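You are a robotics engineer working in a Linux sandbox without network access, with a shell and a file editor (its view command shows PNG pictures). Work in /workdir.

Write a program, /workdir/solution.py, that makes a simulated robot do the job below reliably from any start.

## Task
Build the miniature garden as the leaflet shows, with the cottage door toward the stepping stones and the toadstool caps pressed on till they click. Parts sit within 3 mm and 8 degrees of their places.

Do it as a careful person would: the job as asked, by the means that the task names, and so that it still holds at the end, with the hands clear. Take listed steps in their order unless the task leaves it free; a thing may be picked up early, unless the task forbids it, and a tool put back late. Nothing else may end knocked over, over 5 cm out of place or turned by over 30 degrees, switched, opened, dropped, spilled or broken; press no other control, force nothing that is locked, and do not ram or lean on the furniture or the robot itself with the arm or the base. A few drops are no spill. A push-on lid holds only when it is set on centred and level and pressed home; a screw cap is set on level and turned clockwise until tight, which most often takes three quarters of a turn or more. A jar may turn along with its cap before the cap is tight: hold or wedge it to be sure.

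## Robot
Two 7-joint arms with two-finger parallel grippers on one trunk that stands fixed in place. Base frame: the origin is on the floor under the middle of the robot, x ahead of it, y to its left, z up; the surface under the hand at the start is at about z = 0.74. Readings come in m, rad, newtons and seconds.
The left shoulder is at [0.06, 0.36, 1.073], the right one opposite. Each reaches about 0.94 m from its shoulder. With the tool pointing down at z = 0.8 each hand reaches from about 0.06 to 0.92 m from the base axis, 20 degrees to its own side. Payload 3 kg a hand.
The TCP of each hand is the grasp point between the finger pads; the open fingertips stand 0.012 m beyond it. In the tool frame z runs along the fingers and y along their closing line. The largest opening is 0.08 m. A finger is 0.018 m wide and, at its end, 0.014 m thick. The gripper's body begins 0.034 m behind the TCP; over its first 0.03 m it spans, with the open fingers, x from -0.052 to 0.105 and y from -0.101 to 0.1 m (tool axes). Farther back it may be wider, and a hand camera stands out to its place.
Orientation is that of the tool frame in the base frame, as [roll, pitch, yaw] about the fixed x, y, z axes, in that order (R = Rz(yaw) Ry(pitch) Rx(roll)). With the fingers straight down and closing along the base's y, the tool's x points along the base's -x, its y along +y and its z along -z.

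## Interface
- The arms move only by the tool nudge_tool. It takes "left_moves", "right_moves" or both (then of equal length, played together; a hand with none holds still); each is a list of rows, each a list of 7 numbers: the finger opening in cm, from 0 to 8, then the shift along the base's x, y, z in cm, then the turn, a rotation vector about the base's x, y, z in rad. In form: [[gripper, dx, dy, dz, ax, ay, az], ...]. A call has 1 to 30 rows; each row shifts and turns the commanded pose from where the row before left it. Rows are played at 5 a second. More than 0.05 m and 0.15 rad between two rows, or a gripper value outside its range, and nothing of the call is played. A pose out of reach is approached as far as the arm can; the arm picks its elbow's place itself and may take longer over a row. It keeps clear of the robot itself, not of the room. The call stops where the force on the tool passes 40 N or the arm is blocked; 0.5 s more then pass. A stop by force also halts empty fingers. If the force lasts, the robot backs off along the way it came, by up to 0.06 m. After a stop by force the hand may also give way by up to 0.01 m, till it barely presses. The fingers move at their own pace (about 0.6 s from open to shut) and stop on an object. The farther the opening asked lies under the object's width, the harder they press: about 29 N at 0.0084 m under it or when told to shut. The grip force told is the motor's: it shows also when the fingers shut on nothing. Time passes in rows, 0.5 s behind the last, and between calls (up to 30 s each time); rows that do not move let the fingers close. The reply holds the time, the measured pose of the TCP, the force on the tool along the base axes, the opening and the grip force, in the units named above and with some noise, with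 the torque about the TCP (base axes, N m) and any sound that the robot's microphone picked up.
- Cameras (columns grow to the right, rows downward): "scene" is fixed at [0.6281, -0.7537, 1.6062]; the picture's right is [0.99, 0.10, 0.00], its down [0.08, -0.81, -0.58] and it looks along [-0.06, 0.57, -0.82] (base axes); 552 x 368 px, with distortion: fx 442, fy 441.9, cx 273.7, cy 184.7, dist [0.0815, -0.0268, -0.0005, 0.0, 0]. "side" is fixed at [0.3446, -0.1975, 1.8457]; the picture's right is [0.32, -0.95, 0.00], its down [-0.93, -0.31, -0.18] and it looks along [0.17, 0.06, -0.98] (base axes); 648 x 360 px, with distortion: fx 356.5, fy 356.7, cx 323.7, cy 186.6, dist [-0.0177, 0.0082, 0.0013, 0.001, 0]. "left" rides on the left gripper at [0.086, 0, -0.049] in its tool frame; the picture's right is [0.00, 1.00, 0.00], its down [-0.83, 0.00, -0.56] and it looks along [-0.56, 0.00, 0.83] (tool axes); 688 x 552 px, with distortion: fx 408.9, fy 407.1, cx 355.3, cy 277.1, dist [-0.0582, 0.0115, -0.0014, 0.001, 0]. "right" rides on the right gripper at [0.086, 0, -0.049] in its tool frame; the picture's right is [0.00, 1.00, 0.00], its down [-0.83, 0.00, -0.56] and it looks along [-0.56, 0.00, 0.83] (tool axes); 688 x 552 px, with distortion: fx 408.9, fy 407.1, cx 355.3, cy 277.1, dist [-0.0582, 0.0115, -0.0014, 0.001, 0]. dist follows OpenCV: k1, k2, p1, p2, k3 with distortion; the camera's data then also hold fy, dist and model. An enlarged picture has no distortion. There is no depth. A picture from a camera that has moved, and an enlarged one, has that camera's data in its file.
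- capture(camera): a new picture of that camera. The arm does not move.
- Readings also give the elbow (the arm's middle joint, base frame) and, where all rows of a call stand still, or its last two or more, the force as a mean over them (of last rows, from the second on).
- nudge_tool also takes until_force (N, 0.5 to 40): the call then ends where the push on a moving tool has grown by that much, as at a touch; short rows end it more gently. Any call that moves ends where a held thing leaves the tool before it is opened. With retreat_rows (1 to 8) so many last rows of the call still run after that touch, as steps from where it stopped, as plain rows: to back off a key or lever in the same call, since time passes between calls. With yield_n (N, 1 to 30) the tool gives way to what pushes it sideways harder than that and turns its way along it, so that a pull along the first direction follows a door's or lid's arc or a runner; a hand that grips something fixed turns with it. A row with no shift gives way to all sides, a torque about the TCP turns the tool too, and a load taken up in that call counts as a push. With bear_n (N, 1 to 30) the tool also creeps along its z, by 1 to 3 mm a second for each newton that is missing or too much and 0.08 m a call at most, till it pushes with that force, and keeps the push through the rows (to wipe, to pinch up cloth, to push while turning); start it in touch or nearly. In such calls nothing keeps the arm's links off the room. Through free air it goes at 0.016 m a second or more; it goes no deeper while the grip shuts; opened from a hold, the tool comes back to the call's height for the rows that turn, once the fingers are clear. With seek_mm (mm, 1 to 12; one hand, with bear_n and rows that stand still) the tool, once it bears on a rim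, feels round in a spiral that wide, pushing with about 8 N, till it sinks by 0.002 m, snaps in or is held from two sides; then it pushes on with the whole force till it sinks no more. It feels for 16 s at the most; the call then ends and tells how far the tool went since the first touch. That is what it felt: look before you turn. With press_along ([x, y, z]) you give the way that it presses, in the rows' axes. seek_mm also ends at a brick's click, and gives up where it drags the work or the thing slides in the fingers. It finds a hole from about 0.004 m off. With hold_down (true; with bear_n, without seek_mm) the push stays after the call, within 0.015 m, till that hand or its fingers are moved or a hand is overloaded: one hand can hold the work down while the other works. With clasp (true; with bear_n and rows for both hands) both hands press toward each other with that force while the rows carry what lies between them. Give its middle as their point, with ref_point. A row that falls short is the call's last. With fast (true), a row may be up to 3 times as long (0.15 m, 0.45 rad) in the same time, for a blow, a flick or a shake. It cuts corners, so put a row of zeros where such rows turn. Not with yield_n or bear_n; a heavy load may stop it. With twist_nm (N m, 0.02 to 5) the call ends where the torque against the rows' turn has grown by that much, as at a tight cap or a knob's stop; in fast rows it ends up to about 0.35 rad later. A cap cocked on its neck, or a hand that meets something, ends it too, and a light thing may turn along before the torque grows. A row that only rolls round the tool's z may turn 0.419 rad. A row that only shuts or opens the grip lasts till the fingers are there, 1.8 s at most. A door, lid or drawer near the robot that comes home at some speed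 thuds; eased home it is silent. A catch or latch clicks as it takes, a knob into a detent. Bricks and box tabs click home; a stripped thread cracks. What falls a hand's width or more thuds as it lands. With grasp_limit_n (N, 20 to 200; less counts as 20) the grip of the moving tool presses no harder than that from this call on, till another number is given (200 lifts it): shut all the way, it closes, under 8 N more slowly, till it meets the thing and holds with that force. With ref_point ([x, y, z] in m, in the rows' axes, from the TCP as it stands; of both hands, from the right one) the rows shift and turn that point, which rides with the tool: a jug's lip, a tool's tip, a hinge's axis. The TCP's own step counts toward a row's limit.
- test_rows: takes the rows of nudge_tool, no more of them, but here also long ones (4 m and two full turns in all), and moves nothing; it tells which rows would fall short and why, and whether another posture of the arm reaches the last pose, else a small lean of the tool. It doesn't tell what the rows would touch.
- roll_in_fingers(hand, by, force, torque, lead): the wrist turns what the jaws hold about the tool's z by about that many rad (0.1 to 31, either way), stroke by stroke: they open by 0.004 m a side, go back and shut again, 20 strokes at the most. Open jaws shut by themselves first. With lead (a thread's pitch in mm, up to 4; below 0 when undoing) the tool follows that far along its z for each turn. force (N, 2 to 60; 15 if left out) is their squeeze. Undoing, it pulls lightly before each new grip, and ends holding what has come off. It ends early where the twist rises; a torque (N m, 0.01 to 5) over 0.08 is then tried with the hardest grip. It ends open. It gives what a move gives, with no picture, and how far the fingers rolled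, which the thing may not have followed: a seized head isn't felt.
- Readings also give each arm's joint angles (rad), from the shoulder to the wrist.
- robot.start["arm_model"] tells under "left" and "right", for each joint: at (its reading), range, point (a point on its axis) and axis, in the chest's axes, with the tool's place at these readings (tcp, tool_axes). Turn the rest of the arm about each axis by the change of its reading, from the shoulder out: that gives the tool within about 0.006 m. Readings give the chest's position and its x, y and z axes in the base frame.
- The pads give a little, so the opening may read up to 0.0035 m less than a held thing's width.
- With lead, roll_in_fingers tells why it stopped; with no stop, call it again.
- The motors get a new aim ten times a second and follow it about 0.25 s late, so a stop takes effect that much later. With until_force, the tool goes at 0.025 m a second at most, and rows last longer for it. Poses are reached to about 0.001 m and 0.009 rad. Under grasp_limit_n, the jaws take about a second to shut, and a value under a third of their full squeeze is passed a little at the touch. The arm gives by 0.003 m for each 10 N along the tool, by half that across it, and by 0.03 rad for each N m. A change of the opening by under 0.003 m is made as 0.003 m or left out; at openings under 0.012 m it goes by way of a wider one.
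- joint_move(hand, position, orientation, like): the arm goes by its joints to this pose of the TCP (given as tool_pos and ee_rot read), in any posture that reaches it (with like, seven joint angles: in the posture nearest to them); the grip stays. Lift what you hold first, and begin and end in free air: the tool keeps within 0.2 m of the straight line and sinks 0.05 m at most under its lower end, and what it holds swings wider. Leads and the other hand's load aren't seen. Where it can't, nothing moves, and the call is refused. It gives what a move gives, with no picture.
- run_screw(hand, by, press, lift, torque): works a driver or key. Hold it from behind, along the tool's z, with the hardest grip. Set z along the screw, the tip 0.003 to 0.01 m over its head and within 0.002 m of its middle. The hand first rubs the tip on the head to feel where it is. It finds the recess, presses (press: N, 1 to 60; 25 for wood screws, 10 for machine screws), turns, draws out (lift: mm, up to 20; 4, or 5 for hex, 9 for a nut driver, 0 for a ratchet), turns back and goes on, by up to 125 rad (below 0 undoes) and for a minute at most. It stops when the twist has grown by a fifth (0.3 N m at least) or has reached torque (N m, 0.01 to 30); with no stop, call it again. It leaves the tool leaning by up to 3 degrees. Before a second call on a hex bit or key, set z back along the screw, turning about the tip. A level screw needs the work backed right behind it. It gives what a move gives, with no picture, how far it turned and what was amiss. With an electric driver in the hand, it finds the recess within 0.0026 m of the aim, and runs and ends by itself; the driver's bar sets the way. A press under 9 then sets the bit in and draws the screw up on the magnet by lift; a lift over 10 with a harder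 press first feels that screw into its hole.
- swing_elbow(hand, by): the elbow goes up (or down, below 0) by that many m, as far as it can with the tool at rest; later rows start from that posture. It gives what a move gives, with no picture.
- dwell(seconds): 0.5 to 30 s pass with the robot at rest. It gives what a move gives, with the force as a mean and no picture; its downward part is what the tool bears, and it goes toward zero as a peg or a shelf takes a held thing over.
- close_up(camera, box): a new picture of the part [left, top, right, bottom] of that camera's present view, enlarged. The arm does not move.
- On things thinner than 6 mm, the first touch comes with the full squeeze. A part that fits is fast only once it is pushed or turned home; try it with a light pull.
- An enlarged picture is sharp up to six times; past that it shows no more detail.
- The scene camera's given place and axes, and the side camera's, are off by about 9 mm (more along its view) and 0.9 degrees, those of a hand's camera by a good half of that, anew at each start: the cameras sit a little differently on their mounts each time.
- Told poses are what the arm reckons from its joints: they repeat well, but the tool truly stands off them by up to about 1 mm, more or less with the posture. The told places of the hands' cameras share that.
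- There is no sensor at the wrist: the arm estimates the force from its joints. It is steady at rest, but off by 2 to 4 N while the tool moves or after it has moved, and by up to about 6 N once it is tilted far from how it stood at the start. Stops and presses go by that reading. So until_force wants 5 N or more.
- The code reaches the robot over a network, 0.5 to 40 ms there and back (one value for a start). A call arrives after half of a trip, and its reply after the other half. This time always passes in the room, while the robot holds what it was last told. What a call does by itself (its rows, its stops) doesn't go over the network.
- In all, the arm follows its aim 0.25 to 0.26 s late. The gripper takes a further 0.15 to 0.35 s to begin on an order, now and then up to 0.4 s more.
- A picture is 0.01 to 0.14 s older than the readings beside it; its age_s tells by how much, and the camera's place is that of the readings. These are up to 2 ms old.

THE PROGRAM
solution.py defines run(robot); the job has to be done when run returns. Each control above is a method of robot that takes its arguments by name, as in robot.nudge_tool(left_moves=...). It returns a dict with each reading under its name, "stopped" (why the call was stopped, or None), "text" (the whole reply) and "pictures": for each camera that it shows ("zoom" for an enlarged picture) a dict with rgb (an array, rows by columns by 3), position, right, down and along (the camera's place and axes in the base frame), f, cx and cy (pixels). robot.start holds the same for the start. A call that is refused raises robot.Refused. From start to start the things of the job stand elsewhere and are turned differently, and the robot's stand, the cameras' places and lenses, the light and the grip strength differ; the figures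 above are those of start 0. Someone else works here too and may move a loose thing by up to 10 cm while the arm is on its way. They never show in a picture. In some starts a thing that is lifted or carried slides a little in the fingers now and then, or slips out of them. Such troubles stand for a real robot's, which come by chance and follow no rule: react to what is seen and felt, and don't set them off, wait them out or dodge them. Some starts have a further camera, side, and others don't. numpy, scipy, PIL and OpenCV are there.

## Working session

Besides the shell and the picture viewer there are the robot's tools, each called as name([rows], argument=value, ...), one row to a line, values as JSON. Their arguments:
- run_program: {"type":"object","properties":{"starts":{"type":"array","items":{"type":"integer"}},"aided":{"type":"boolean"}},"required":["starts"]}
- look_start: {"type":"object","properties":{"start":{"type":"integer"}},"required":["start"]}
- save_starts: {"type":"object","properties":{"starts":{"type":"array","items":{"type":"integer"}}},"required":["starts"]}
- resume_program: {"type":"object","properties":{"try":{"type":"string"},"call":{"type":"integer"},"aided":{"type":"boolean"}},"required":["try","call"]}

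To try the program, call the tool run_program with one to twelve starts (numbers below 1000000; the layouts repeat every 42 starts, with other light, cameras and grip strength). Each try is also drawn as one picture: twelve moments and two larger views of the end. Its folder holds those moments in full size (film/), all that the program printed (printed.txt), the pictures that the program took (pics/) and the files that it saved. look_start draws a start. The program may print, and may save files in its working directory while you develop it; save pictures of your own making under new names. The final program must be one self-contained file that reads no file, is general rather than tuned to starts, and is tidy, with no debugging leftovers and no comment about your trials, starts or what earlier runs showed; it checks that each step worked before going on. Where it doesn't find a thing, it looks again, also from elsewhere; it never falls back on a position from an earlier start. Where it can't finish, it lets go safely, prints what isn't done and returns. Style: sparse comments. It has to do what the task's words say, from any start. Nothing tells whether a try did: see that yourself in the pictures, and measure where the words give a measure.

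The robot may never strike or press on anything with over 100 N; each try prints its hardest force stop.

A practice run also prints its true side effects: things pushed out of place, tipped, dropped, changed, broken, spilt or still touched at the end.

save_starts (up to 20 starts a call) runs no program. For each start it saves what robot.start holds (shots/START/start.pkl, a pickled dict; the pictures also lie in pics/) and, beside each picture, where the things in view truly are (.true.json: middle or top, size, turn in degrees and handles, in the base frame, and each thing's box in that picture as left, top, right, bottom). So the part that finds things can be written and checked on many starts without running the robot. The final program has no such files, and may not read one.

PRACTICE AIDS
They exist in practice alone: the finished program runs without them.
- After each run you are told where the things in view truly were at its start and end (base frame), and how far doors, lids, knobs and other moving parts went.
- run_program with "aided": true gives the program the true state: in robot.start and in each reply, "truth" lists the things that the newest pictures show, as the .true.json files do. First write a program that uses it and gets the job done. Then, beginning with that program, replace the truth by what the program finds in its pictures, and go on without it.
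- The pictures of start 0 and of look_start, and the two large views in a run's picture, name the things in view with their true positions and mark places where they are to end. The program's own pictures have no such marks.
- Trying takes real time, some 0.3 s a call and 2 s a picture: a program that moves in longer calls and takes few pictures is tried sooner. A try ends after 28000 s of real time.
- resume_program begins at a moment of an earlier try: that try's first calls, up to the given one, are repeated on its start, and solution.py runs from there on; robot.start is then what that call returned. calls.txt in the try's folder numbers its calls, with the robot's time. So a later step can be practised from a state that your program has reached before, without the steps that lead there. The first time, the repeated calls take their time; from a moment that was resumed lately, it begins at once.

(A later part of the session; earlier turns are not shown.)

```bash
cd /workdir && cat src/e_plan.py src/g_world.py
```

```text
# ---------------------------------------------------------------- clearance and grasps

class Room:
    """What the hand must keep off: a cloud of points, a level floor, the garden's base and the wall.

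    leeway is added to all clearances, so that a plan under way is not given up over a small correction.
    """

    def __init__(self, floor, wall, base, clouds, leeway):
        self.floor, self.wall, self.base, self.leeway = floor, wall, base, leeway
        self.cloud = np.vstack([*clouds, carry(base, BASE_CLOUD)]).astype(np.float32)
        self.tree = cKDTree(self.cloud)

    def height(self, points):
        slab = (abs(carry(inv(self.base), points) - SLAB.middle) - SLAB.high + SLAB.middle).max(-1)
        return np.minimum(np.minimum(points[..., 2] - self.floor, slab), self.wall - points[..., 0])

    def gap(self, tools, opening):
        """For each tool pose the gap under the fingertips."""
        return self.height(fingertips(tools, opening)).min(1)

    def clearance(self, tool, opening, boxes):
        room = min(60, self.height(carry(tool, corners(boxes))).min())
        near = self.tree.query_ball_point(carry(tool, (15, 0, -100)), 185)
        return min(room, hand_distance(carry(inv(tool), self.cloud[near]), opening, boxes)) if near else room

    def judge(self, chain, tools, opening, load=None):
        """Room round hand and arm, gap under the fingertips and slack of the joints, for each tool pose."""
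        tools, opening = np.array(tools), np.broadcast_to(opening, len(tools))
        q, slack = chain.solve(tools)
        room, gap, ok = np.full(len(tools), -1.0), self.gap(tools, opening), slack > 0
        if ok.any():
            boxes = chain.body if load is None else np.vstack([chain.body, [load]])
            room[ok] = [self.clearance(tool, width, boxes) for tool, width in zip(tools[ok], opening[ok])]
            balls = chain.balls(q[ok])
            free = np.minimum(self.tree.query(balls, distance_upper_bound=120)[0], self.height(balls)).min(1) - 55
            room[ok] = np.minimum(room[ok], free) + self.leeway
        return room, gap, slack

    def route(self, arm, goal, opening):
        """Poses that lead the arm to the goal through free air, or None."""
        start, chain, load = arm.aim, arm.chain, arm.load()
        ends, gaps, slacks = self.judge(chain, [start, goal], opening, load)
        ends, hub = np.minimum(ends, gaps), np.array([480, 200 * arm.sign, 0])

        def raised(T, z):
            return shifted(T, UP * max(0, z - T[2, 3]))

        for z, through_hub in [(0, False), (0.1, False), *itertools.product((870, 930, 1000, 1070), (False, True))]:
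            z = max(start[2, 3], goal[2, 3]) if z == 0.1 else z
            stops = [start, raised(start, z), raised(goal, z), goal]
            if through_hub:
                stops[2:2] = [pose(hub + UP * z, T[:3, :3]) for T in (start, goal)]
            legs = [chain.between(a, b, 15, 0.065) for a, b in zip(stops, stops[1:]) if norm(a - b) > 1e-6] or [[goal]]
            poses = np.array(sum(legs, []))
            away = norm(poses[:, None, :3, 3] - [start[:3, 3], goal[:3, 3]], axis=2)
            room, gap, slack = self.judge(chain, poses, opening, load)
            need = np.minimum((ends - 1.5 + 0.15 * away).min(1), 18)
            if ((np.minimum(room, gap) > need) & (slack > min(0, slacks[0] - 0.01)) | (away[:, 0] < 50) & (slacks[0] <= 0)).all():
                return [T for leg in legs for T in leg[::-2][::-1] + leg[-1:]][:-1]
        return None


class Grasp:
    """The tool's pose in a part's frame; grasps of one family differ only by a symmetry of the part.

    A grasp without a family is a pinch: it may turn and push the part, and has a way in of its own, given as
    offsets from the tool's pose, from the inside out.
    """

    def __init__(self, tool, width, cost, family, opening=None):
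        self.tool, self.width, self.cost, self.family, self.way = tool, width, cost, family, None
        self.opening = min(max(width + 10, 16), 80) if opening is None else opening
        self.release = max(width + 6, 14) if opening is None else 80


def sunk(pitch):
    """How far the fingertips reach below the middle of the pads."""
    return 8.4 * abs(np.cos(pitch)) + 8 * abs(np.sin(pitch))


def grasps_of(room, part):
    """The grasps with the pads flat on the part that keep the fingertips off what it stands or lies on."""
    found, lies = [], tilt_of(part.T) > 0.3
    for directions, width, height, lowest, shifts, penalty in part.kind.grips:
        level = [d for d in directions if abs(part.T[2, :2] @ (np.cos(rad(d)), np.sin(rad(d)))) < 0.15]
        for direction, pitch, shift in itertools.product(level, range(-180, 180, 5 if lies else 10), shifts):
            R = hand_rot(rad(direction - 90), rad(pitch))
            slant = deg(np.arccos(np.clip(-part.T[2, :3] @ R[:, 2], -1, 1)))
            if slant < 65:
                pads = turn(UP * rad(direction - 90)) @ (shift, 0, max(height, lowest + sunk(rad(pitch))))
                cost = penalty + (slant / 25) ** 2 + slant / 30 + abs(shift) / 20 + 10 * abs(part.T[2, :3] @ R[:, 1])
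                family = (width, height, pitch, shift, direction % round(deg(part.kind.period)) if part.kind.keyed else 0)
                grasp = Grasp(pose(pads - PAD_AHEAD * R[:, 2], R), width, cost, family)
                lift = max(0, 1.7 - room.gap([part.T @ grasp.tool], grasp.opening)[0])
                grasp.tool = shifted(grasp.tool, lift * part.T[2, :3])
                if lift < 9 and box_distance(carry(inv(grasp.tool), part.kind.cloud).T, BODY).min() > 4:
                    found.append(grasp)
    return found


def pinches_of(room, chain, part, rng):
    """Level grasps from any side, off the middle too, for a part that stands where no proper grasp fits."""
    kind, count = part.kind, 12000
    points = carry(part.T, kind.cloud)
    floor, top = points[:, 2].min(), points[:, 2].max()
    yaw, pitch, shift, aside, height = rng.uniform((-np.pi, -0.8, -5, -1, -0.5), (np.pi, 1.15, 5, 1, 1), (count, 5)).T
    lowest = floor + sunk(pitch) + 2
    pads = carry(part.T, kind.shape.middle + rng.uniform(-0.35, 0.35, (count, 3)) * (kind.shape.high - kind.shape.low))
    pads += np.c_[np.cos(yaw), np.sin(yaw), 0 * yaw] * shift[:, None]
    pads[:, 2] = np.maximum(lowest, lowest + (top - 2 - lowest) * height)
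    tools = np.array([pose(p, hand_rot(a, b)) @ pose(-PAD_AHEAD * UP) for p, a, b in zip(pads, yaw, pitch)])
    face = np.array(list(itertools.product(np.linspace(-7.5, 7.5, 6), [0], PAD_AHEAD + np.linspace(-7.5, 7.5, 6))))
    for k in np.nonzero(chain.solve(tools)[1] > 0)[0]:
        tool, sides, normals = inv(part.T) @ tools[k], [], []
        for sign in (-1, 1):
            eye = carry(tool, (0, 1e4 * sign, 0))
            depth, _, normal = kind.shape.cast(eye, unit(carry(tool, face) - eye))
            sides.append(sign * (1e4 - depth.min()))
            normals.append(part.T[:3, :3] @ normal[depth.argmin()])
        width = sides[1] - sides[0]
        if 3 < width < 70 and normals[0] @ normals[1] < -0.75 and max(normals[0][2], normals[1][2]) < 0.25:
            push = aside[k] * (70 - width) / 2 * (height[k] < 0)
            tool = tool @ pose((0, np.mean(sides) + push, 0))
            local, opening = carry(inv(tool), kind.cloud), width + 10 + 2 * abs(push)
            if hand_distance(local, opening, chain.body) > 3:
                lever = norm(carry(inv(tool), kind.weight)[[0, 2]] - (0, PAD_AHEAD))
                cost = abs(push) / 8 + 3 * np.arccos(min(normals[1] @ tools[k, :3, 1], 1)) + lever / 10 + 20 / np.isfinite(depth).sum()
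                yield Grasp(tool, width, cost, None, opening)


def standoff(tool, rise):
    """Where the hand stops to look, short of a pose that it will come down on."""
    return shifted(tool, UP * rise - 30 * tool[:3, 2])


def tightness(free, gap, slack):
    return np.where((free > 2) & (gap > 1), np.maximum(0, 10 - free) / 4 + np.maximum(0, 0.25 - slack) * 2, np.inf)


def prices(room, chain, tools, openings, rise):
    """What it costs to come down on each tool pose, counting tight places; infinite where it cannot be done."""
    tools, cost = np.array(tools), np.zeros(len(tools))
    openings = np.broadcast_to(openings, len(tools))
    for weight, at in ((2, tools), (1, [shifted(t, UP * rise / 2) for t in tools]), (1, [standoff(t, rise) for t in tools])):
        ok = np.nonzero(np.isfinite(cost))[0]
        if len(ok):
            cost[ok] += weight * tightness(*room.judge(chain, np.array(at)[ok], openings[ok]))
    return cost


def way_price(room, chain, part, grasp, way):
    """What it costs to come to a grasp along the way."""
    stops = [shifted(part.T @ grasp.tool, offset) for offset in [0, *way]]
    poses = [stops[0], *(T for a, b in zip(stops, stops[1:]) for T in chain.between(a, b, 10, 1))]
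    if min(hand_distance(carry(inv(T) @ part.T, part.kind.cloud), grasp.opening, chain.body) for T in poses) < 2:
        return np.inf
    return 4 * tightness(*room.judge(chain, poses, grasp.opening)).max()


def ways_in(tool):
    back, side = -tool[:3, 2], tool[:3, 1]
    for last, first in itertools.product((back * 45, UP * 35, back * 25, UP * 16), (back, UP, side, -side)):
        yield [last / 2, last, last + 100 * first]


def passing(room, giver, taker, kind, tool, opening):
    """How a part with a tool at this pose in its frame can go to the other hand: cost, pose in the air and new grasp."""
    away = [tool @ pose(-UP * d) for d in (0, 10, 20)]
    hand, ways = hand_cloud(opening, giver.body), []
    hand = np.vstack([carry(tool, hand), *(carry(T, hand[hand[:, 2] > -20]) for T in away[1:])])
    if min(hand_distance(carry(inv(T), kind.cloud), opening, giver.body) for T in away) > 1:
        for grasp in grasps_of(room, Part(kind, pose(UP * 2000))):
            free, facing = np.inf, -tool[:3, 2] @ grasp.tool[:3, 2]
            for d in (0, 10, 20, 40):
                if free > 2.5 and facing < 0.8:
                    free = min(free, hand_distance(carry(inv(grasp.tool @ pose(-UP * d)), hand), grasp.opening, taker.body))
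            if 2.5 < free < np.inf:
                ways.append((grasp.cost + max(0, 6 - free) + 6 * max(facing, 0), grasp))
    leans = [Rotation.from_euler("yxz", a, degrees=True).as_matrix()
             for a in itertools.product((20, 40, 55), (-8, 0, 8), (-20, 0, 20))]
    for cost, grasp in sorted(ways, key=lambda way: way[0])[:30]:
        one, other = tool[:3, 2], grasp.tool[:3, 2]
        y, z = unit(other - one) * np.sign(giver.shoulder[1]), -unit(other + one)
        poses = np.array([pose((x, 0, 940), R @ [np.cross(y, z), y, z]) for R in leans for x in (480, 560, 640)])
        tools = [(chain, poses @ T @ pose(-UP * d)) for chain, T in ((giver, tool), (taker, grasp.tool)) for d in (0, 70)]
        slack = np.min([np.minimum(chain.solve(T)[1], -2 * T[:, 2, 2]) for chain, T in tools], axis=0)
        if slack.max() > 0.2:
            return cost + 10 * max(0, 0.4 - slack.max()), poses[slack.argmax()], grasp
    return np.inf, None, None


def resting(kind, tool, opening, attitude):
    """The pose nearest to the attitude in which a hand can leave a part on the floor z = 0, and how far it leans."""
    for lean in rad(sorted(range(-120, 121, 4), key=abs)):
        T = pose(rot=attitude @ turn(tool[:3, 1] * lean))
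        T[2, 3] = -carry(T, kind.shape.points)[:, 2].min()
        drop = max(0, 1.5 - fingertips([T @ tool], opening)[..., 2].min(), 5 - carry(T @ tool, corners(BODY))[:, 2].min())
        if drop < 3:
            return shifted(T, UP * drop), abs(lean)
    return T, np.inf


# ---------------------------------------------------------------- what is known of the table

class Part:
    """A part and its pose; step: its place in the leaflet once it sits in the garden; sure: its front is known."""

    def __init__(self, kind, T):
        self.kind, self.T, self.step, self.sure = kind, T, None, kind is not COTTAGE

    def middle(self):
        return carry(self.T, self.kind.shape.middle)

    def around(self, margin):
        return carry(self.T, corners([self.kind.bounds(margin)]))


class World:
    """The table and what stands on it; a part in a hand is not among the parts.

    refuted: parts that were believed to be there, but did not show from close by.
    """

    def __init__(self):
        self.table, self.wall, self.base, self.leaflets = 740.0, np.inf, None, []
        self.mat, self.clutter, self.parts, self.refuted = None, [], [], []
        self.rng = np.random.default_rng(0)

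    def built(self, step):
        return next((p for p in self.parts if p.step == step), None)

    def loose(self, kind=None):
        return [p for p in self.parts if p.step is None and kind in (None, p.kind)]

    def room(self, without=None, blind=0, leeway=0, extra=()):
        """The room for a hand; blind: the height over the table up to which unknown things may reach."""
        clouds = [carry(p.T, p.kind.cloud) for p in self.parts if p is not without]
        clouds += [*self.clutter, *extra, *(carry(T, LEAFLET_CLOUD) for T in self.leaflets)]
        return Room(self.table + blind, self.wall, np.eye(4) if self.base is None else self.base, clouds, leeway)

    def scenery(self):
        return [(shape, T) for T in self.leaflets for shape in (BOARD, STAND)]

    def hiding(self, without=None):
        shapes = [(p.kind.shape, p.T) for p in self.parts if p is not without]
        return shapes + self.scenery() + [(SLAB, self.base), (SHRUBS, self.base)]

    def over_base(self, points, margin):
        return (abs(carry(inv(self.base), points)[..., :2]) < SLAB.high[:2] + margin).all(-1)

    def refit(self, part, views, spread):
        """Corrects a part's pose if enough of its edges show; returns their share."""
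        about = part.middle() if part.step is None else part.T[:3, 3]
        T, share = fit(views, part.kind.edges, part.T, about, part.kind.shape.radius, spread, others=self.hiding(part))
        note("refit", part.kind.name, T[:3, 3], T[:3, 3] - part.T[:3, 3], deg(turn_of(T @ inv(part.T))), share, views=views, part=(part.kind, T))
        if share > 0.45:
            part.T = T
        return share

    def refit_base(self, views, spread, about, guess=None):
        """Corrects the base's pose, with all that sits on it; returns whether it was found."""
        edges = lawn_edges([STEPS[p.step][1][:2] for p in self.parts if p.step is not None])
        guess = self.base if guess is None else guess
        riders = [(p.kind.shape, guess @ inv(self.base) @ p.T) for p in self.parts if p.step is not None]
        T, share = fit(views, edges, guess, about, 130, spread, others=[*riders, (SHRUBS, guess)])
        note("base", carry(T @ inv(self.base), about) - about, deg(wrap(yaw_of(T) - yaw_of(self.base))), share, views=views, edges=(edges, T))
        if share > 0.33:
            for part in self.parts:
                if part.step is not None:
                    part.T = T @ inv(self.base) @ part.T
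            self.base = T
        return share > 0.33

    def seat(self, step):
        """Where the part of a step belongs: on the base, or on the part that carries it."""
        _, seat, on = STEPS[step]
        if on is None:
            return self.base @ pose(seat)
        support = self.built(on)
        yaw = yaw_of(support.T if support.kind.keyed else self.base)
        return pose(carry(support.T, np.subtract(seat, STEPS[on][1])), yaw=yaw)

    def in_place(self, part):
        kind, seat, _ = STEPS[part.step]
        off = inv(self.base @ pose(seat)) @ part.T
        askew = abs(wrap(yaw_of(off), kind.period)) if kind.keyed else 0
        return norm(off[:2, 3]) < 2.8 and abs(off[2, 3]) < 2.8 and max(tilt_of(off), askew) < rad(7)

    def study(self, views):
        """Surveys of the views in which the leaflets and the garden count as background."""
        behind = self.scenery() + [(p.kind.shape, p.T) for p in self.parts if p.step is not None]
        surveys = [Survey(v, self.table, Ground.holds(self.mat, v.on_level(v.pixels(), self.table)) & ~v.covered(behind, 2))
                   for v in views]
        for s in surveys:
            lawn = s.view.covered([(SLAB, self.base), (SHRUBS, self.base)], 3)
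            s.odd[lawn] *= np.clip(1 - 3 * match(s.colour[lawn], *COLOURS["lawn"]), 0, 1)
        return surveys

    def take_stock(self, surveys, wanted, fallen, least=1.0):
        """Forgets loose parts that have gone from where they were, and looks for those that are wanted."""
        for part in self.loose():
            near = best_views(surveys, part.middle(), 3)
            if len(near) > 1 and likeness(near, part.kind, part.T, Ground.shifts(4, 2)).max() < 0.42:
                note("gone", part.kind.name, part.T[:3, 3])
                self.parts.remove(part)
        for s in surveys:
            s.odd[s.view.covered([(p.kind.shape, p.T) for p in self.loose()], 1)] = 0
        for kind in (CAP, ROOF, TIER, TOP, BRIDGE, TRUNK, FENCE, COTTAGE, LAMP, STEM, CHIMNEY):
            missing, doubtful = wanted.count(kind) - sum(p.kind is kind for p in self.parts), []
            for score, T in self.sightings(surveys, kind, fallen) if missing > 0 else ():
                note("sighting", kind.name, T[:3, 3], deg(yaw_of(T)), deg(tilt_of(T)), score)
                doubtful.append((score, T))
                if score > (1.4 if fallen else 1.25):
                    missing -= self.admit(kind, T)
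                if not missing:
                    break
            if fallen and missing > 0:
                leaning = [loosen(surveys, kind, T, self.rng) for _, T in sorted(doubtful, key=lambda found: -found[0])[:4]]
                doubtful += [(score - 0.15, T) for score, T in leaning]
            for score, T in sorted(doubtful, key=lambda found: -found[0]):
                if missing > 0 and score > (least if len(surveys) > 4 or not self.was_refuted(Part(kind, T)) else 1.25):
                    note("doubtful", kind.name, T[:3, 3], deg(tilt_of(T)), score)
                    missing -= self.admit(kind, T)

    def was_refuted(self, part):
        return sum(p.kind is part.kind and norm(p.middle() - part.middle()) < 20 for p in self.refuted)

    def sightings(self, surveys, kind, fallen):
        upright, on_base = [np.eye(4)], self.over_base(Ground.level(0), 0)
        ways = [(upright + kind.rests(), 0, self.mat & ~on_base), (upright + kind.rests(), LAWN, on_base)]
        for rests, height, allowed in ways if fallen else [(upright, 0, self.mat & ~on_base)]:
            for part in self.parts:
                allowed = allowed & (norm(Ground.XY - part.middle()[:2], axis=2) > 0.8 * part.kind.span)
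            floor = self.table + height
            for xy in spots(surveys, kind, floor + np.mean([carry(T, kind.shape.middle)[2] for T in rests]), allowed):
                score, T = examine(surveys, kind, rests, np.r_[xy, floor])
                if score > 0.7 and self.vacant(Part(kind, T)):
                    yield score, T

    def vacant(self, part):
        return all(norm(p.middle() - part.middle()) > 0.5 * (p.kind.span + part.kind.span) for p in self.parts)

    def admit(self, kind, T):
        """Adds a part unless another one fills its place."""
        part = Part(kind, T)
        free = self.vacant(part)
        if free:
            self.parts.append(part)
            self.clutter = [c for c in self.clutter if norm(c[:, :2] - part.middle()[:2], axis=1).mean() > kind.span + 15]
        return free

    def map_clutter(self, surveys):
        for s in surveys:
            s.known &= ~s.view.covered(self.hiding(), 4)
        inner = binary_erosion(self.mat, iterations=5)
        self.clutter = find_clutter(surveys, self.table, inner & ~self.over_base(Ground.level(0), 5))

    def clearings(self, kind, room):
        """Free places on the table where a part may be set down, those in easy reach of both arms first."""
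        places = Ground.level(self.table)[::10, ::10][binary_erosion(self.mat, iterations=20)[::10, ::10]]
        free = np.minimum(cKDTree(room.cloud[:, :2]).query(places[:, :2])[0] - kind.span, 70)
        cost = norm(places[:, :2] - (520, 0), axis=1) - 5 * free
        usable = (free > 20) & ~self.over_base(places, kind.span + 20)
        return places[usable][np.argsort(cost[usable])]
```

```bash
cd /workdir && cat src/f_find.py
```

```text
# ---------------------------------------------------------------- finding things

# Log colours as red over green, blue over green and brightness; for each material its mean and spread against the mat.
HUES = np.array([[1, 0, 0.4], [-1, -1, 0.4], [0, 1, 0.2]], np.float32)
COLOURS = {"bark": ((0.3, -0.2, -0.65), (0.15, 0.2, 0.8)), "black": ((-0.2, 0.22, -1.0), (0.25, 0.25, 0.7)),
           "blue": ((-0.6, 0.45, -0.6), (0.6, 0.35, 0.9)), "cream": ((-0.13, 0.0, 0.2), (0.14, 0.28, 1.0)),
           "darkfir": ((-0.9, -0.36, -0.65), (0.3, 0.22, 0.6)), "door": ((-0.8, 0.9, -0.6), (0.45, 0.35, 0.8)),
           "fir": ((-0.92, -0.57, -0.45), (0.27, 0.24, 0.7)), "grass": ((-0.4, -0.55, -0.55), (0.17, 0.35, 0.8)),
           "grey": ((-0.1, 0.08, -0.6), (0.12, 0.16, 0.9)), "plank": ((0.19, -0.38, 0.05), (0.14, 0.2, 0.6)),
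           "rail": ((0.24, -0.27, -0.2), (0.17, 0.25, 0.7)), "red": ((1.1, 0.19, -0.15), (0.65, 0.2, 0.8)),
           "stone": ((-0.17, 0.18, 0.3), (0.09, 0.13, 0.6)), "tile": ((0.64, -0.3, -0.15), (0.28, 0.2, 0.6)),
           "lawn": ((-0.4, -0.82, -0.2), (0.17, 0.45, 1.2)),
           "white": ((-0.19, 0.15, 0.4), (0.12, 0.2, 0.6)), "yellow": ((-0.03, -0.8, 0.1), (0.22, 0.55, 0.7))}


class Ground:
    """A map of the table, in square cells."""
    CELL = 3.0
    XY = np.stack(np.meshgrid(np.arange(180, 1200, CELL), np.arange(-800, 880, CELL), indexing="ij"), -1)

    @classmethod
    def level(cls, z):
        return np.dstack([cls.XY, np.full(cls.XY.shape[:2], z)])

    @classmethod
    def holds(cls, mask, points):
        i, j = np.moveaxis(np.clip((points[..., :2] - cls.XY[0, 0]) / cls.CELL, 0, np.subtract(mask.shape, 1)).astype(int), -1, 0)
        return mask[i, j]

    @staticmethod
    def shifts(reach, step):
        side = np.arange(-reach, reach + 0.1, step)
        return np.array(list(itertools.product(side, side, [0])))

    @classmethod
    def mean(cls, views, images, known, z, doubt):
        """The mean of what the views show at this height; cells that few of them see tend to zero."""
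        sums = sum(view.sample(np.dstack([image * mask, mask]).astype(np.float32), view.project(cls.level(z)),
                               cv2.BORDER_CONSTANT) for view, image, mask in zip(views, images, known))
        return sums[..., 0] / (sums[..., 1] + doubt)

    @classmethod
    def locate(cls, chart, pattern, reach, yaws, z):
        """The pose at which a pattern, given as a function of x and y, best fits the chart, and how well."""
        side = np.arange(-round(reach / cls.CELL), round(reach / cls.CELL) + 1) * cls.CELL
        square, best = np.stack(np.meshgrid(side, side, indexing="ij"), -1), (-np.inf, None)
        for yaw in yaws:
            kernel = pattern(*np.moveaxis(square @ turn(UP * yaw)[:2, :2], -1, 0)).astype(np.float32)
            score = cv2.filter2D(chart, -1, kernel / abs(kernel).sum(), borderType=cv2.BORDER_CONSTANT)
            if score.max() > best[0]:
                best = score.max(), pose((*cls.XY.reshape(-1, 2)[score.argmax()], z), yaw=yaw)
        return best[::-1]


def lawn_pattern(x, y):
    gaps = [(abs(x - u) < a / 2) & (abs(y - v) < b / 2) for u, v, a, b in SLOTS]
    gaps += [np.hypot(x - u, y - v) < 8 for u, v in HOLES + STONES]
    out = np.maximum(abs(x) - 130, abs(y) - 85)
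    return np.where(np.any(gaps, 0), -3, np.where(out < 0, 1, -1.5 * (out < 22)))


def find_base(view, table, near=None):
    """The base's rough pose in one view, or None."""
    green = np.where(np.log(cv2.GaussianBlur(view.rgb.astype(np.float32), (0, 0), 1.5) + 8) @ (-0.5, 1.35, -0.85) > 0.45, 1, -1)
    chart = Ground.mean([view], [green], [view.valid & ~view.covered(view.blockers, 5)], table + LAWN, 0.01)
    yaws = np.arange(0, 360, 5) if near is None else deg(yaw_of(near)) + np.arange(-4, 5, 2)
    T, score = Ground.locate(chart, lawn_pattern, 185, rad(yaws), table)
    note("lawn", T[:3, 3], deg(yaw_of(T)), score)
    return T if score > (0.6 if near is None else 0.3) else None


def spot_base(view, table, near):
    """Where the base appears to be in the view of a camera that is not yet calibrated, or None."""
    rough = find_base(view, table, near)
    if rough is None or norm(rough[:3, 3] - near[:3, 3]) > 45:
        return None
    guesses = [shifted(rough, unit(rough[:3, 3] - view.eye) * depth) for depth in (0, -14, 14)]
    T, share = max((fit([view], lawn_edges(), T, T[:3, 3], 130, (3, 3, 4, 0.002, 0.002, 0.015)) for T in guesses),
                   key=lambda result: result[1])
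    return T if share > 0.5 else None


class Survey:
    """A view from high above, with each pixel's colour taken relative to the table mat round it."""

    def __init__(self, view, table, usable=None):
        self.view, size = view, tuple(map(int, view.size))
        self.known = view.valid & ~view.covered(view.blockers, 6) & (True if usable is None else usable)
        colour = np.log(cv2.GaussianBlur(view.rgb.astype(np.float32), (0, 0), 0.7) + 8) @ HUES
        x, y, _ = np.moveaxis(view.on_level(view.pixels(), table), -1, 0)
        mat = self.known & ((x > 280) & (x < 800) & (y > -600) & (y < 450) | (usable is not None)) & (colour[..., 0] > 0.05)
        ground = np.median(colour[mat if mat.sum() > 3000 else view.valid], axis=0)
        for width, sigma in (((0.09, 0.12, 1.2), 10), ((0.05, 0.07, 0.35), 6), ((0.04, 0.06, 0.2), 4)):
            weight = (self.known & (norm((colour - ground) / width, axis=2) < 1)).astype(np.float32)
            sums = cv2.resize(np.dstack([colour * weight[..., None], weight]), None, None, 0.25, 0.25, cv2.INTER_AREA)
            sums = cv2.GaussianBlur(sums, (0, 0), sigma) + 0.01 * cv2.GaussianBlur(sums, (0, 0), 30) + 1e-5 * sums.mean((0, 1))
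            ground = cv2.resize(sums[..., :3] / (sums[..., 3:] + 1e-12), size).astype(np.float32)
        self.colour = colour - ground
        self.odd = np.clip(norm(self.colour / (0.065, 0.1, 0.9), axis=2) * 1.5 - 1, 0, 1).astype(np.float32)


def match(colour, mean, spread):
    return np.exp(-0.5 * (((colour - mean) / spread) ** 2).sum(-1))


def find_leaflets(surveys, table):
    """The poses of the garden's leaflet and of one to its left, by their white feet."""
    def pattern(length):
        def weights(x, y):
            along, ends = (y > 0) & (y < length), (abs(y) < 18) | (abs(y - 420) < 18) & (length == 420)
            return (abs(x) < 18) * along * np.sign(x) + (abs(x - 30) < 30) * ends * (2 * along - 1)
        return weights

    white = [s.odd * match(s.colour, (-0.2, 0.15, 0.7), (0.15, 0.25, 0.8)) > 0.4 for s in surveys]
    chart = Ground.mean([s.view for s in surveys], white, [s.known for s in surveys], table + 3, 0.3)
    x, y = np.moveaxis(Ground.XY, -1, 0)
    window, found = (x < 980) & (y < 400), []
    for length in (420, 150):
        T, score = Ground.locate(np.float32(chart * window), pattern(length), length + 25, rad(np.arange(-12, 13)), table)
        note("leaflet", T[:3, 3], deg(yaw_of(T)), score)
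        if score < 0.12:
            break
        found.append(T @ pose((0, 210, 0)))
        window = (abs(x - T[0, 3] - 10) < 100) & (y > T[1, 3] + 520)
    return found


def find_mat(surveys, table):
    """The cells within the outline of the mat."""
    chart = Ground.mean([s.view for s in surveys], [1 - s.odd for s in surveys], [s.known for s in surveys], table, 0.1)
    solid = cv2.morphologyEx((chart > 0.6).astype(np.uint8), cv2.MORPH_OPEN, np.ones((9, 9)))
    _, labels, stats, _ = cv2.connectedComponentsWithStats(solid)
    hull = cv2.convexHull(cv2.findNonZero((labels == 1 + stats[1:, cv2.CC_STAT_AREA].argmax()).astype(np.uint8)))
    return cv2.fillConvexPoly(np.zeros_like(solid), hull, 1) > 0


def find_clutter(surveys, table, allowed):
    """Clouds of points that fill whatever else stands on the table."""
    views, odd, known = zip(*((s.view, s.odd, s.known) for s in surveys))
    heights = table + np.arange(4, 125, 8)
    solid = np.array([(Ground.mean(views, odd, known, z, 0.3) > 0.73) & allowed for z in heights])
    labels = label(binary_opening(solid, np.ones((1, 3, 3))))[0]
    skins = (np.nonzero((labels == n) & ~binary_erosion(labels == n)) for n in np.setdiff1d(labels[0], [0]))
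    return [np.c_[Ground.XY[i, j], heights[k] + 4][(i + j) % 2 == 0] for k, i, j in skins]


def likeness(surveys, kind, T, shifts=np.zeros((1, 3))):
    """How well the views agree in outline and colour with a part at T, for each of its shifts: from 0 to 1."""
    shape, centre = kind.shape, carry(T, kind.shape.middle)
    means, spreads = np.array([COLOURS[m] for m in shape.materials], np.float32).transpose(1, 0, 2)
    agree, total = np.zeros(len(shifts)), 0.2
    for survey in surveys:
        view = survey.view
        outer = view.project(carry(T, shape.points))
        step = np.sqrt(np.ptp(outer, axis=0).prod() / 350)
        rim = 2 + 3 * step
        grid = np.stack(np.meshgrid(*map(np.arange, outer.min(0) - rim, outer.max(0) + rim, (step, step))), -1)
        solid = shape.cast(carry(inv(T), view.eye), view.rays(grid).reshape(-1, 3) @ T[:3, :3])[1]
        away = cv2.distanceTransform((solid < 0).reshape(grid.shape[:2]).astype(np.uint8), cv2.DIST_L2, 3).ravel() * step
        used = (solid >= 0) | (away < rim + step / 2) & (away > 2 + step / 2)
        at = grid.reshape(-1, 2)[used] + (view.project(centre + shifts) - view.project(centre))[:, None]
        u, v = np.moveaxis(np.clip(np.rint(at), 0, view.size - 1).astype(int), -1, 0)
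        known, odd, solid = survey.known[v, u] & view.inside(at), survey.odd[v, u], solid[used]
        inner = solid >= 0
        same = match(survey.colour[v[:, inner], u[:, inner]], means[solid[inner]], spreads[solid[inner]])
        agree = agree + ((known * odd)[:, inner] * (0.1 + 0.9 * np.minimum(1.5 * same, 1))).sum(1) / inner.sum()
        total = total + (known * np.where(inner, 1, odd)).sum(1) / inner.sum()
    return agree / total


def best_views(surveys, point, count):
    def badness(survey):
        pixel = survey.view.project(point)
        if not survey.view.inside(pixel, 5) or not survey.known[int(pixel[1]), int(pixel[0])]:
            return np.inf
        return norm(point - survey.view.eye) * (1 + norm(pixel / survey.view.size - 0.5))

    return [s for s in sorted(surveys, key=badness)[:count] if np.isfinite(badness(s))]


def spots(surveys, kind, z, allowed):
    """Places where the colours of a kind gather at this height, the likeliest first."""
    blur = 0.3 * kind.span / Ground.CELL
    colours = np.float32([COLOURS[m] for m in set(kind.shape.materials)])
    images = [s.odd * (0.2 + 0.8 * np.max([match(s.colour, *c) for c in colours], 0)) for s in surveys]
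    chart = Ground.mean([s.view for s in surveys], images, [s.known for s in surveys], z, 0.5)
    chart = (cv2.GaussianBlur(chart, (0, 0), blur) - 0.7 * cv2.GaussianBlur(chart, (0, 0), 3 * blur)) * allowed
    for _ in range(40):
        if chart.max() < 0.04:
            break
        xy = Ground.XY.reshape(-1, 2)[chart.argmax()]
        chart[norm(Ground.XY - xy, axis=2) < kind.span + 6] = 0
        yield xy


def examine(surveys, kind, rests, place):
    """The best pose of a kind near a place on a level floor, with a score from 0 to 2."""
    def search(seen, poses, reach, step):
        shifts = Ground.shifts(reach, step)
        scores = np.array([likeness(seen, kind, T, shifts) for T in poses])
        k, j = np.unravel_index(scores.argmax(), scores.shape)
        return scores.max(), shifted(poses[k], shifts[j])

    near = best_views(surveys, place + UP * 15, 4)
    if not near:
        return 0, None
    poses = [pose(place, yaw=yaw) @ T for T in rests
             for yaw in np.arange(0, 2 * np.pi if tilt_of(T) % np.pi > 0.1 else max(kind.period, 0.1), rad(15))]
    reach = 3 * round(kind.span / 9 + 1)
    score, T = search(near[:3], poses, reach, 3)
    moved = (carry(T, kind.shape.middle) - place) * (1, 1, 0)
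    if score > 0.25 and norm(moved) > 0.7 * reach:
        score, T = search(near[:3], [shifted(P, moved) for P in poses], reach, 3)
    if score < 0.33:
        return score, T
    poses = [twisted(T, np.r_[0, 0, 0, UP * rad(yaw)], carry(T, kind.shape.middle)) for yaw in (0, -5, 5)]
    score, T = search(near, poses, 3, 1)
    T, share = fit([s.view for s in near], kind.edges, T, carry(T, kind.shape.middle), kind.shape.radius, kind.play(T, 1))
    return score + share, T


def loosen(surveys, kind, T, rng):
    """The best pose near T of a part that may lean on something, with a score from 0 to 2."""
    near, results = best_views(surveys, carry(T, kind.shape.middle), 3), [(0, T)]
    shifts = np.array(list(itertools.product((-1, 0, 1), repeat=3)))
    for start in (T, pose(carry(T, kind.shape.middle) - kind.shape.middle, yaw=yaw_of(T))) if near else ():
        best, score = start, 0
        for size in np.geomspace(0.4, 0.04, 90):
            trial = twisted(best, np.r_[0, 0, 0, rng.normal(0, size, 3)], carry(best, kind.shape.middle))
            scores = likeness(near, kind, trial, shifts * 10 * size)
            if scores.max() > score:
                best, score = shifted(trial, shifts[scores.argmax()] * 10 * size), scores.max()
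        for _ in range(2):
            best, share = fit([s.view for s in near], kind.edges, best, carry(best, kind.shape.middle), kind.shape.radius,
                              (0.8, 0.8, 0.8, 0.07, 0.07, 0.07))
        results.append((likeness(near, kind, best)[0] + share, best))
    return max(results, key=lambda result: result[0])


def door_shows(survey, T, others):
    """Whether the cottage at T has its door where it should be, or None if that part of its wall cannot be seen."""
    view, points = survey.view, carry(T, list(itertools.product((-14, -10, -6), [-20.7], (17, 23, 29))))
    pixels = view.project(points)
    seen = view.inside(pixels) & view.unhidden(points, others) & (unit(points - view.eye) @ T[:3, 1] > 0.2)
    if seen.sum() < 5:
        return None
    u, v = pixels[seen].astype(int).T
    note("door colour", np.median(survey.colour[v, u], axis=0))
    return np.median(survey.colour[v, u] @ (-1, 1, 0)) > 0.8
```

```bash
cd /workdir && sed -n 1,290p src/h_job.py
```

```text
# ---------------------------------------------------------------- the job

RISE = 42
# Tool places and pitches from which a hand surveys its half of the table.
OUTLOOKS = [((580, 450, 1100), 35), ((720, 430, 1080), 15), ((680, 100, 1100), 15), ((580, 130, 1100), 35)]


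class Job:
    def __init__(self, robot):
        self.arms, self.world, self.inspected = [Arm(robot, "right"), Arm(robot, "left")], World(), False

    def other(self, arm):
        return self.arms[arm is self.arms[0]]

    # Moving and looking

    def travel(self, arm, goal, grip=None, blind=0, alone=True):
        other = self.other(arm)
        if alone and not other.parked():
            self.travel(other, other.rest, None, blind, False)
        room = self.world.room(blind=blind, extra=[] if other.parked() else [other.cloud()])
        poses = room.route(arm, goal, max(grip or 0, arm.opening))
        if poses is None:
            raise Mishap(f"there is no free way for the {arm.side} arm")
        arm.trail = []
        stopped = arm.play(poses + [goal], grip)
        if stopped:
            raise Mishap(f"the {arm.side} arm was stopped: {stopped}", arm.tool[:3, 3])
        arm.settle()
        arm.raise_elbow()
        arm.trail = [arm.aim]

    def vantage(self, arm, target, distance, yaw, pitch, blind):
        """The tool pose nearest to the wished one from which the camera looks at the target, or None."""
        choices = sorted(itertools.product(range(-120, 121, 20), range(-45, 46, 15), (0, 40, 80, 140)),
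                         key=lambda c: abs(c[0] - yaw) + 1.5 * abs(c[1] - pitch) + c[2])
        bearing, room, tools = arm.bearing(target), self.world.room(blind=blind), []
        for a, b, farther in choices:
            T = pose(rot=hand_rot(bearing + rad(a), rad(b)))
            tools.append(shifted(T, target - carry(T @ LENS, (0, -0.15 * distance, distance + farther))))
        for first in range(0, len(tools), 20):
            free, gap, slack = room.judge(arm.chain, tools[first:first + 20], 80, arm.load())
            for k in np.nonzero((free > 20) & (gap > 20) & (slack > 0.05))[0]:
                if room.route(arm, tools[first + k], 80) is not None:
                    return tools[first + k]
        return None

    def circle(self, arm, target, wishes, blind=0):
        """Brings the camera before the target, once for each wish of distance, yaw from the arm's bearing and pitch."""
        for distance, yaw, pitch in wishes:
            tool = self.vantage(arm, target, distance, yaw, pitch, blind)
            if tool is not None:
                self.travel(arm, tool, None if arm.part else 80, blind)
                yield tool

    def watch(self, arm, target, wishes, blind=0):
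        return (arm.look() for _ in self.circle(arm, target, wishes, blind))

    def nearer_arm(self, place):
        """The arm to look at a place with: the one that is at work, unless the place lies far to the other side."""
        return min(self.arms, key=lambda arm: abs(place[1] - 360 * arm.sign) + 300 * arm.parked())

    def overlook(self, arm, shift=(0, 0, 0), yaw=0):
        views = []
        for place, pitch in OUTLOOKS:
            goal = pose(np.add(place, shift) * (1, arm.sign, 1), hand_rot(-arm.sign * rad(yaw), rad(pitch)))
            self.travel(arm, goal, None if arm.part else 80, 130)
            views.append(arm.look())
        return views

    # Finding things

    def calibrate(self, arm, views):
        """Learns how the arm's camera is mounted and where the base stands."""
        world = self.world
        rough = next((T for T in (find_base(view, world.table) for view in views[::-1]) if T is not None), world.base)
        if rough is None:
            return False
        for x, distance, yaw, pitch in ((0, 300, 50, 0), (70, 200, 0, -15), (-70, 200, 0, 30), (70, 200, -100, 30),
                                        (-70, 200, -100, 0)):
            views += self.watch(arm, carry(rough, (x, 0, LAWN)), [(distance, arm.sign * yaw, pitch)], 75)
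        seen = {view: T for view in views for T in [spot_base(view, world.table, rough)] if T is not None}
        if len(seen) < 3:
            return False
        base, mount, _ = calibrate(list(seen), list(seen.values()), rough, arm.mount)
        for view in views:
            view.T = view.told @ mount
        fits = {view: fit([view], lawn_edges(), base, base[:3, 3], 130, (1.5, 1.5, 1.5, 0.002, 0.002, 0.006)) for view in views}
        seen = {view: T for view, (T, share) in fits.items() if share > 0.5}
        if len(seen) < 5:
            return False
        base, mount, share = calibrate(list(seen), list(seen.values()), base, mount)
        note("calibrated", arm.side, len(seen), base[:3, 3], deg(yaw_of(base)), mount[:3, 3], turn_of(mount) * 1000, share)
        if share < 0.6:
            return False
        offset = np.r_[0, 0, world.table - base[2, 3]]
        if world.base is not None and norm(world.base[:3, 3] - base[:3, 3]) < 5:
            offset = world.base[:3, 3] - base[:3, 3]
        world.base, arm.mount, arm.offset = shifted(base, offset), mount, arm.offset + offset
        arm.rebias(offset)
        for view in views:
            view.told = shifted(view.told, offset)
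            view.T, view.blockers = view.told @ mount, [(fingers_shape(80, 1.0), view.told @ inv(LENS))]
        return True

    def survey(self):
        world, views = self.world, []
        for arm in self.arms:
            for shift, yaw in (((0, 0, 0), 0), ((-40, -60, 20), 30), ((20, 40, 20), -30)):
                own = self.overlook(arm, shift, yaw)
                world.leaflets = find_leaflets([Survey(view, world.table) for view in views + own], world.table)
                if world.leaflets and self.calibrate(arm, own):
                    break
            else:
                raise Mishap("the garden's base or its leaflet was not found")
            views += own[:len(OUTLOOKS) + 1]
        surveys = [Survey(view, world.table) for view in views]
        world.mat = find_mat(surveys, world.table)
        world.wall = Ground.XY[world.mat][:, 0].max() + 20
        world.leaflets = [fit(views, lambda eye: outline(BOARD, eye, 4), T, T[:3, 3], 210, (1.5, 1.5, 0.3, 1e-4, 1e-4, 0.006))[0]
                          for T in find_leaflets(surveys, world.table)]
        surveys = world.study(views)
        world.take_stock(surveys, self.wanted(), False)
        world.map_clutter(surveys)
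        note("surveyed", world.wall, [(T[:3, 3], deg(yaw_of(T))) for T in world.leaflets], len(world.parts), [len(c) for c in world.clutter], world=world)

    def wanted(self):
        """The kinds of all parts that are not in a hand."""
        kinds = [kind for kind, _, _ in STEPS]
        for arm in self.arms:
            if arm.part is not None:
                kinds.remove(arm.part.kind)
        return kinds

    def look_round(self, place, spare=()):
        """Looks afresh at what stands and lies round a place; spare: kinds to look for besides the missing ones."""
        world, arm = self.world, self.nearer_arm(place)
        views = list(self.watch(arm, np.r_[place[:2], world.table], ((300, 0, 15), (280, 60, 0), (280, -60, 0)), 70))
        self.follow_base(views)
        world.take_stock(world.study(views), [*self.wanted(), *spare], True, 1.25 if spare else 1.0)

    def follow_base(self, views):
        """Finds the base anew if the views show that it has been moved."""
        world = self.world
        for view in views:
            T = find_base(view, world.table)
            if T is not None:
                self.inspected = world.refit_base(views, (2, 2, 0.2, 1e-4, 1e-4, 0.025), T[:3, 3], T)
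                break

    def search(self):
        """Looks over the whole table, from other places each time, until no part is missing."""
        for shift, yaw in (((20, 40, 20), 25), ((-40, -30, 0), -25)):
            if len(self.world.parts) < len(self.wanted()):
                views = [view for arm in self.arms for view in self.overlook(arm, shift, yaw)]
                self.follow_base(views)
                self.world.take_stock(self.world.study(views), self.wanted(), True)

    def find_door(self, cottage):
        """Settles which way the cottage faces, from views that show two of its walls."""
        world, place = self.world, cottage.middle()
        arm, views = self.nearer_arm(place), []
        askew = deg(wrap(yaw_of(cottage.T) + rad(45) - arm.bearing(place), rad(90)))
        for view in self.watch(arm, place, [(200, askew + a, -15) for a in (0, -90 * np.sign(askew), 90 * np.sign(askew))]):
            views.append(view)
            surveys = world.study(views)
            score, T = examine(surveys, COTTAGE, [np.eye(4)], cottage.T[:3, 3])
            for facing in (T, T @ pose(yaw=np.pi)) if score > 1.1 else ():
                shows = door_shows(surveys[-1], facing, world.hiding(cottage))
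                if shows is not None:
                    cottage.T, cottage.sure = facing if shows else facing @ pose(yaw=np.pi), True
                    return

    # Planning

    def landing(self, arm, room, tool, opening, goals, rise):
        """The cheapest of the goals for a part that has the tool at this pose in its frame, with its cost."""
        tools = np.array([goal @ tool for goal, _ in goals])
        cost = prices(room, arm.chain, tools, opening, rise) + [extra for _, extra in goals]
        cost += 0.1 * abs(arm.chain.split(tools)[2] - arm.chain.split(tools)[0])
        return cost.min(), goals[cost.argmin()][0]

    def seating(self, arm, room, step, tool, opening):
        """The cost and the pose with which a part held so can be put in its seat."""
        kind = STEPS[step][0]
        goals = [(self.world.seat(step) @ pose(yaw=yaw), 0) for yaw in kind.turns()]
        return self.landing(arm, room, tool, opening, goals, kind.entry + 10)

    def staging(self, arm, room, kind, tool, opening, attitude=np.eye(3)):
        """The cost and the pose with which a part held so can be left on the table, turned as in the garden if that can be."""
        rest, lean = resting(kind, tool, opening, attitude)
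        yaw, extra = yaw_of(self.world.base), 4 * lean / kind.tipping
        if lean > 0.55 * kind.tipping:
            yaw, extra = self.world.rng.uniform(0, 7), extra + 30
        goals = [(pose(place, yaw=yaw + a) @ rest, extra + k / 10 + kind.keyed * abs(wrap(a + yaw_of(rest), kind.period or 1)))
                 for k, place in enumerate(self.world.clearings(kind, room)[:12:2]) for a in rad(np.arange(0, 360, 30))]
        return self.landing(arm, room, tool, opening, goals, 25) if goals else (np.inf, None)

    def righting(self, arm, room, kind, tool, opening):
        """What it costs to bring a part held so into a pose from which it can be put in."""
        cost = self.staging(arm, room, kind, tool, opening)[0]
        return cost if cost < 10 else min(cost, 10 + passing(room, arm.chain, self.other(arm).chain, kind, tool, opening)[0])

    def choose(self, parts, onward):
        """The cheapest grasp of one of the parts, as arm, part and grasp, or None; onward prices what follows it."""
        best, least = None, np.inf
        for part in parts:
            room = self.world.room(part)
            grasps = grasps_of(room, part)
            for arm in self.arms if grasps else ():
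                tools, later = np.array([part.T @ grasp.tool for grasp in grasps]), {}
                cost = prices(room, arm.chain, tools, [g.opening for g in grasps], RISE) + [g.cost for g in grasps]
                cost += 0.1 * abs(arm.chain.split(tools)[2] - arm.chain.split(tools)[0]) + 0.3 * arm.parked()
                for k in np.argsort(cost):
                    grasp = grasps[k]
                    if cost[k] >= least:
                        break
                    if grasp.family not in later:
                        later[grasp.family] = onward(arm, room, grasp)
                    total = cost[k] + later[grasp.family]
                    if total < least and room.route(arm, standoff(tools[k], RISE), grasp.opening) is not None:
                        best, least = (arm, part, grasp), total
        note("chosen", least, best and (best[0].side, best[1].T[:3, 3], best[2].family))
        return best

    def choose_pinch(self, part):
        """The cheapest pinch of the part that has a free way in, as arm, part and grasp, or None."""
        room, best, least = self.world.room(part), None, np.inf
        for arm in self.arms:
            grasps = list(pinches_of(room, arm.chain, part, self.world.rng))
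            if not grasps:
                continue
            tools = np.array([part.T @ grasp.tool for grasp in grasps])
            cost = 3 * tightness(*room.judge(arm.chain, tools, [g.opening for g in grasps])) + [g.cost for g in grasps]
            for k in np.argsort(cost)[:25]:
                for n, way in enumerate(ways_in(tools[k]) if cost[k] < least else ()):
                    total = cost[k] + n / 10 + way_price(room, arm.chain, part, grasps[k], way)
                    if total < least and room.route(arm, shifted(tools[k], way[-1]), grasps[k].opening) is not None:
                        best, least, grasps[k].way = (arm, part, grasps[k]), total, way
        note("pinch", least, best and (best[0].side, best[2].width, best[2].opening, best[2].cost, np.array(best[2].way[1:]).ravel()))
        return best

    # Handling

    def fetch(self, step):
        """Takes up a part for the step; returns the arm that holds it."""
        world, kind = self.world, STEPS[step][0]
        self.search()
        parts = world.loose(kind)
        if not parts:
            raise Mishap(f"no {kind.name} was found")
        if not parts[0].sure and tilt_of(parts[0].T) < 0.3:
            self.find_door(parts[0])
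        plan = self.choose([p for p in parts if p.sure], lambda arm, room, g: self.seating(arm, room, step, g.tool, g.release)[0])
        if plan is None:
            for part in parts:
                self.look_closely(part)
            plan = self.choose(parts, lambda arm, room, g: self.righting(arm, room, kind, g.tool, g.release))
        plan = plan or next(filter(None, map(self.choose_pinch, parts)), None)
        if plan is None:
            raise Mishap(f"the {kind.name} cannot be grasped")
        self.pick(*plan)
        return plan[0]

    def confirm(self, part, views):
        world = self.world
        if world.refit(part, views, part.kind.play(part.T, 2.5)) < (0.6 if world.was_refuted(part) < 2 else 0.45):
            world.parts.remove(part)
            world.refuted.append(part)
            raise Mishap(f"the {part.kind.name} is not where it was", part.middle())

    def look_closely(self, part):
        arm = min(self.arms, key=lambda arm: norm(part.middle() - arm.chain.shoulder))
        self.confirm(part, [arm.look(part.around(15)) for _ in self.circle(arm, part.middle(), ((170, 0, 0), (170, 60, 0)))])

    def pick(self, arm, part, grasp):
        world, kind, tool = self.world, part.kind, part.T @ grasp.tool
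        way = grasp.way or [UP * 28, standoff(tool, RISE)[:3, 3] - tool[:3, 3]]
        self.travel(arm, shifted(tool, way[-1]), grasp.opening if grasp.way else max(grasp.opening, 40))
        if grasp.way:
            arm.enter(shifted(tool, way[1]))
        planned = part.T
        self.confirm(part, [arm.look(part.around(10))])
        tool = shifted(tool, carry(part.T @ inv(planned), tool[:3, 3]) - tool[:3, 3]) if grasp.way else part.T @ grasp.tool
        room = world.room(part, leeway=1)
        tool = shifted(tool, UP * max(0, 1.5 - room.gap([tool], grasp.opening)[0]))
        if np.isinf(tightness(*room.judge(arm.chain, [tool, shifted(tool, way[0])], grasp.opening))).any():
            raise Mishap(f"the {kind.name} needs another grasp")
```

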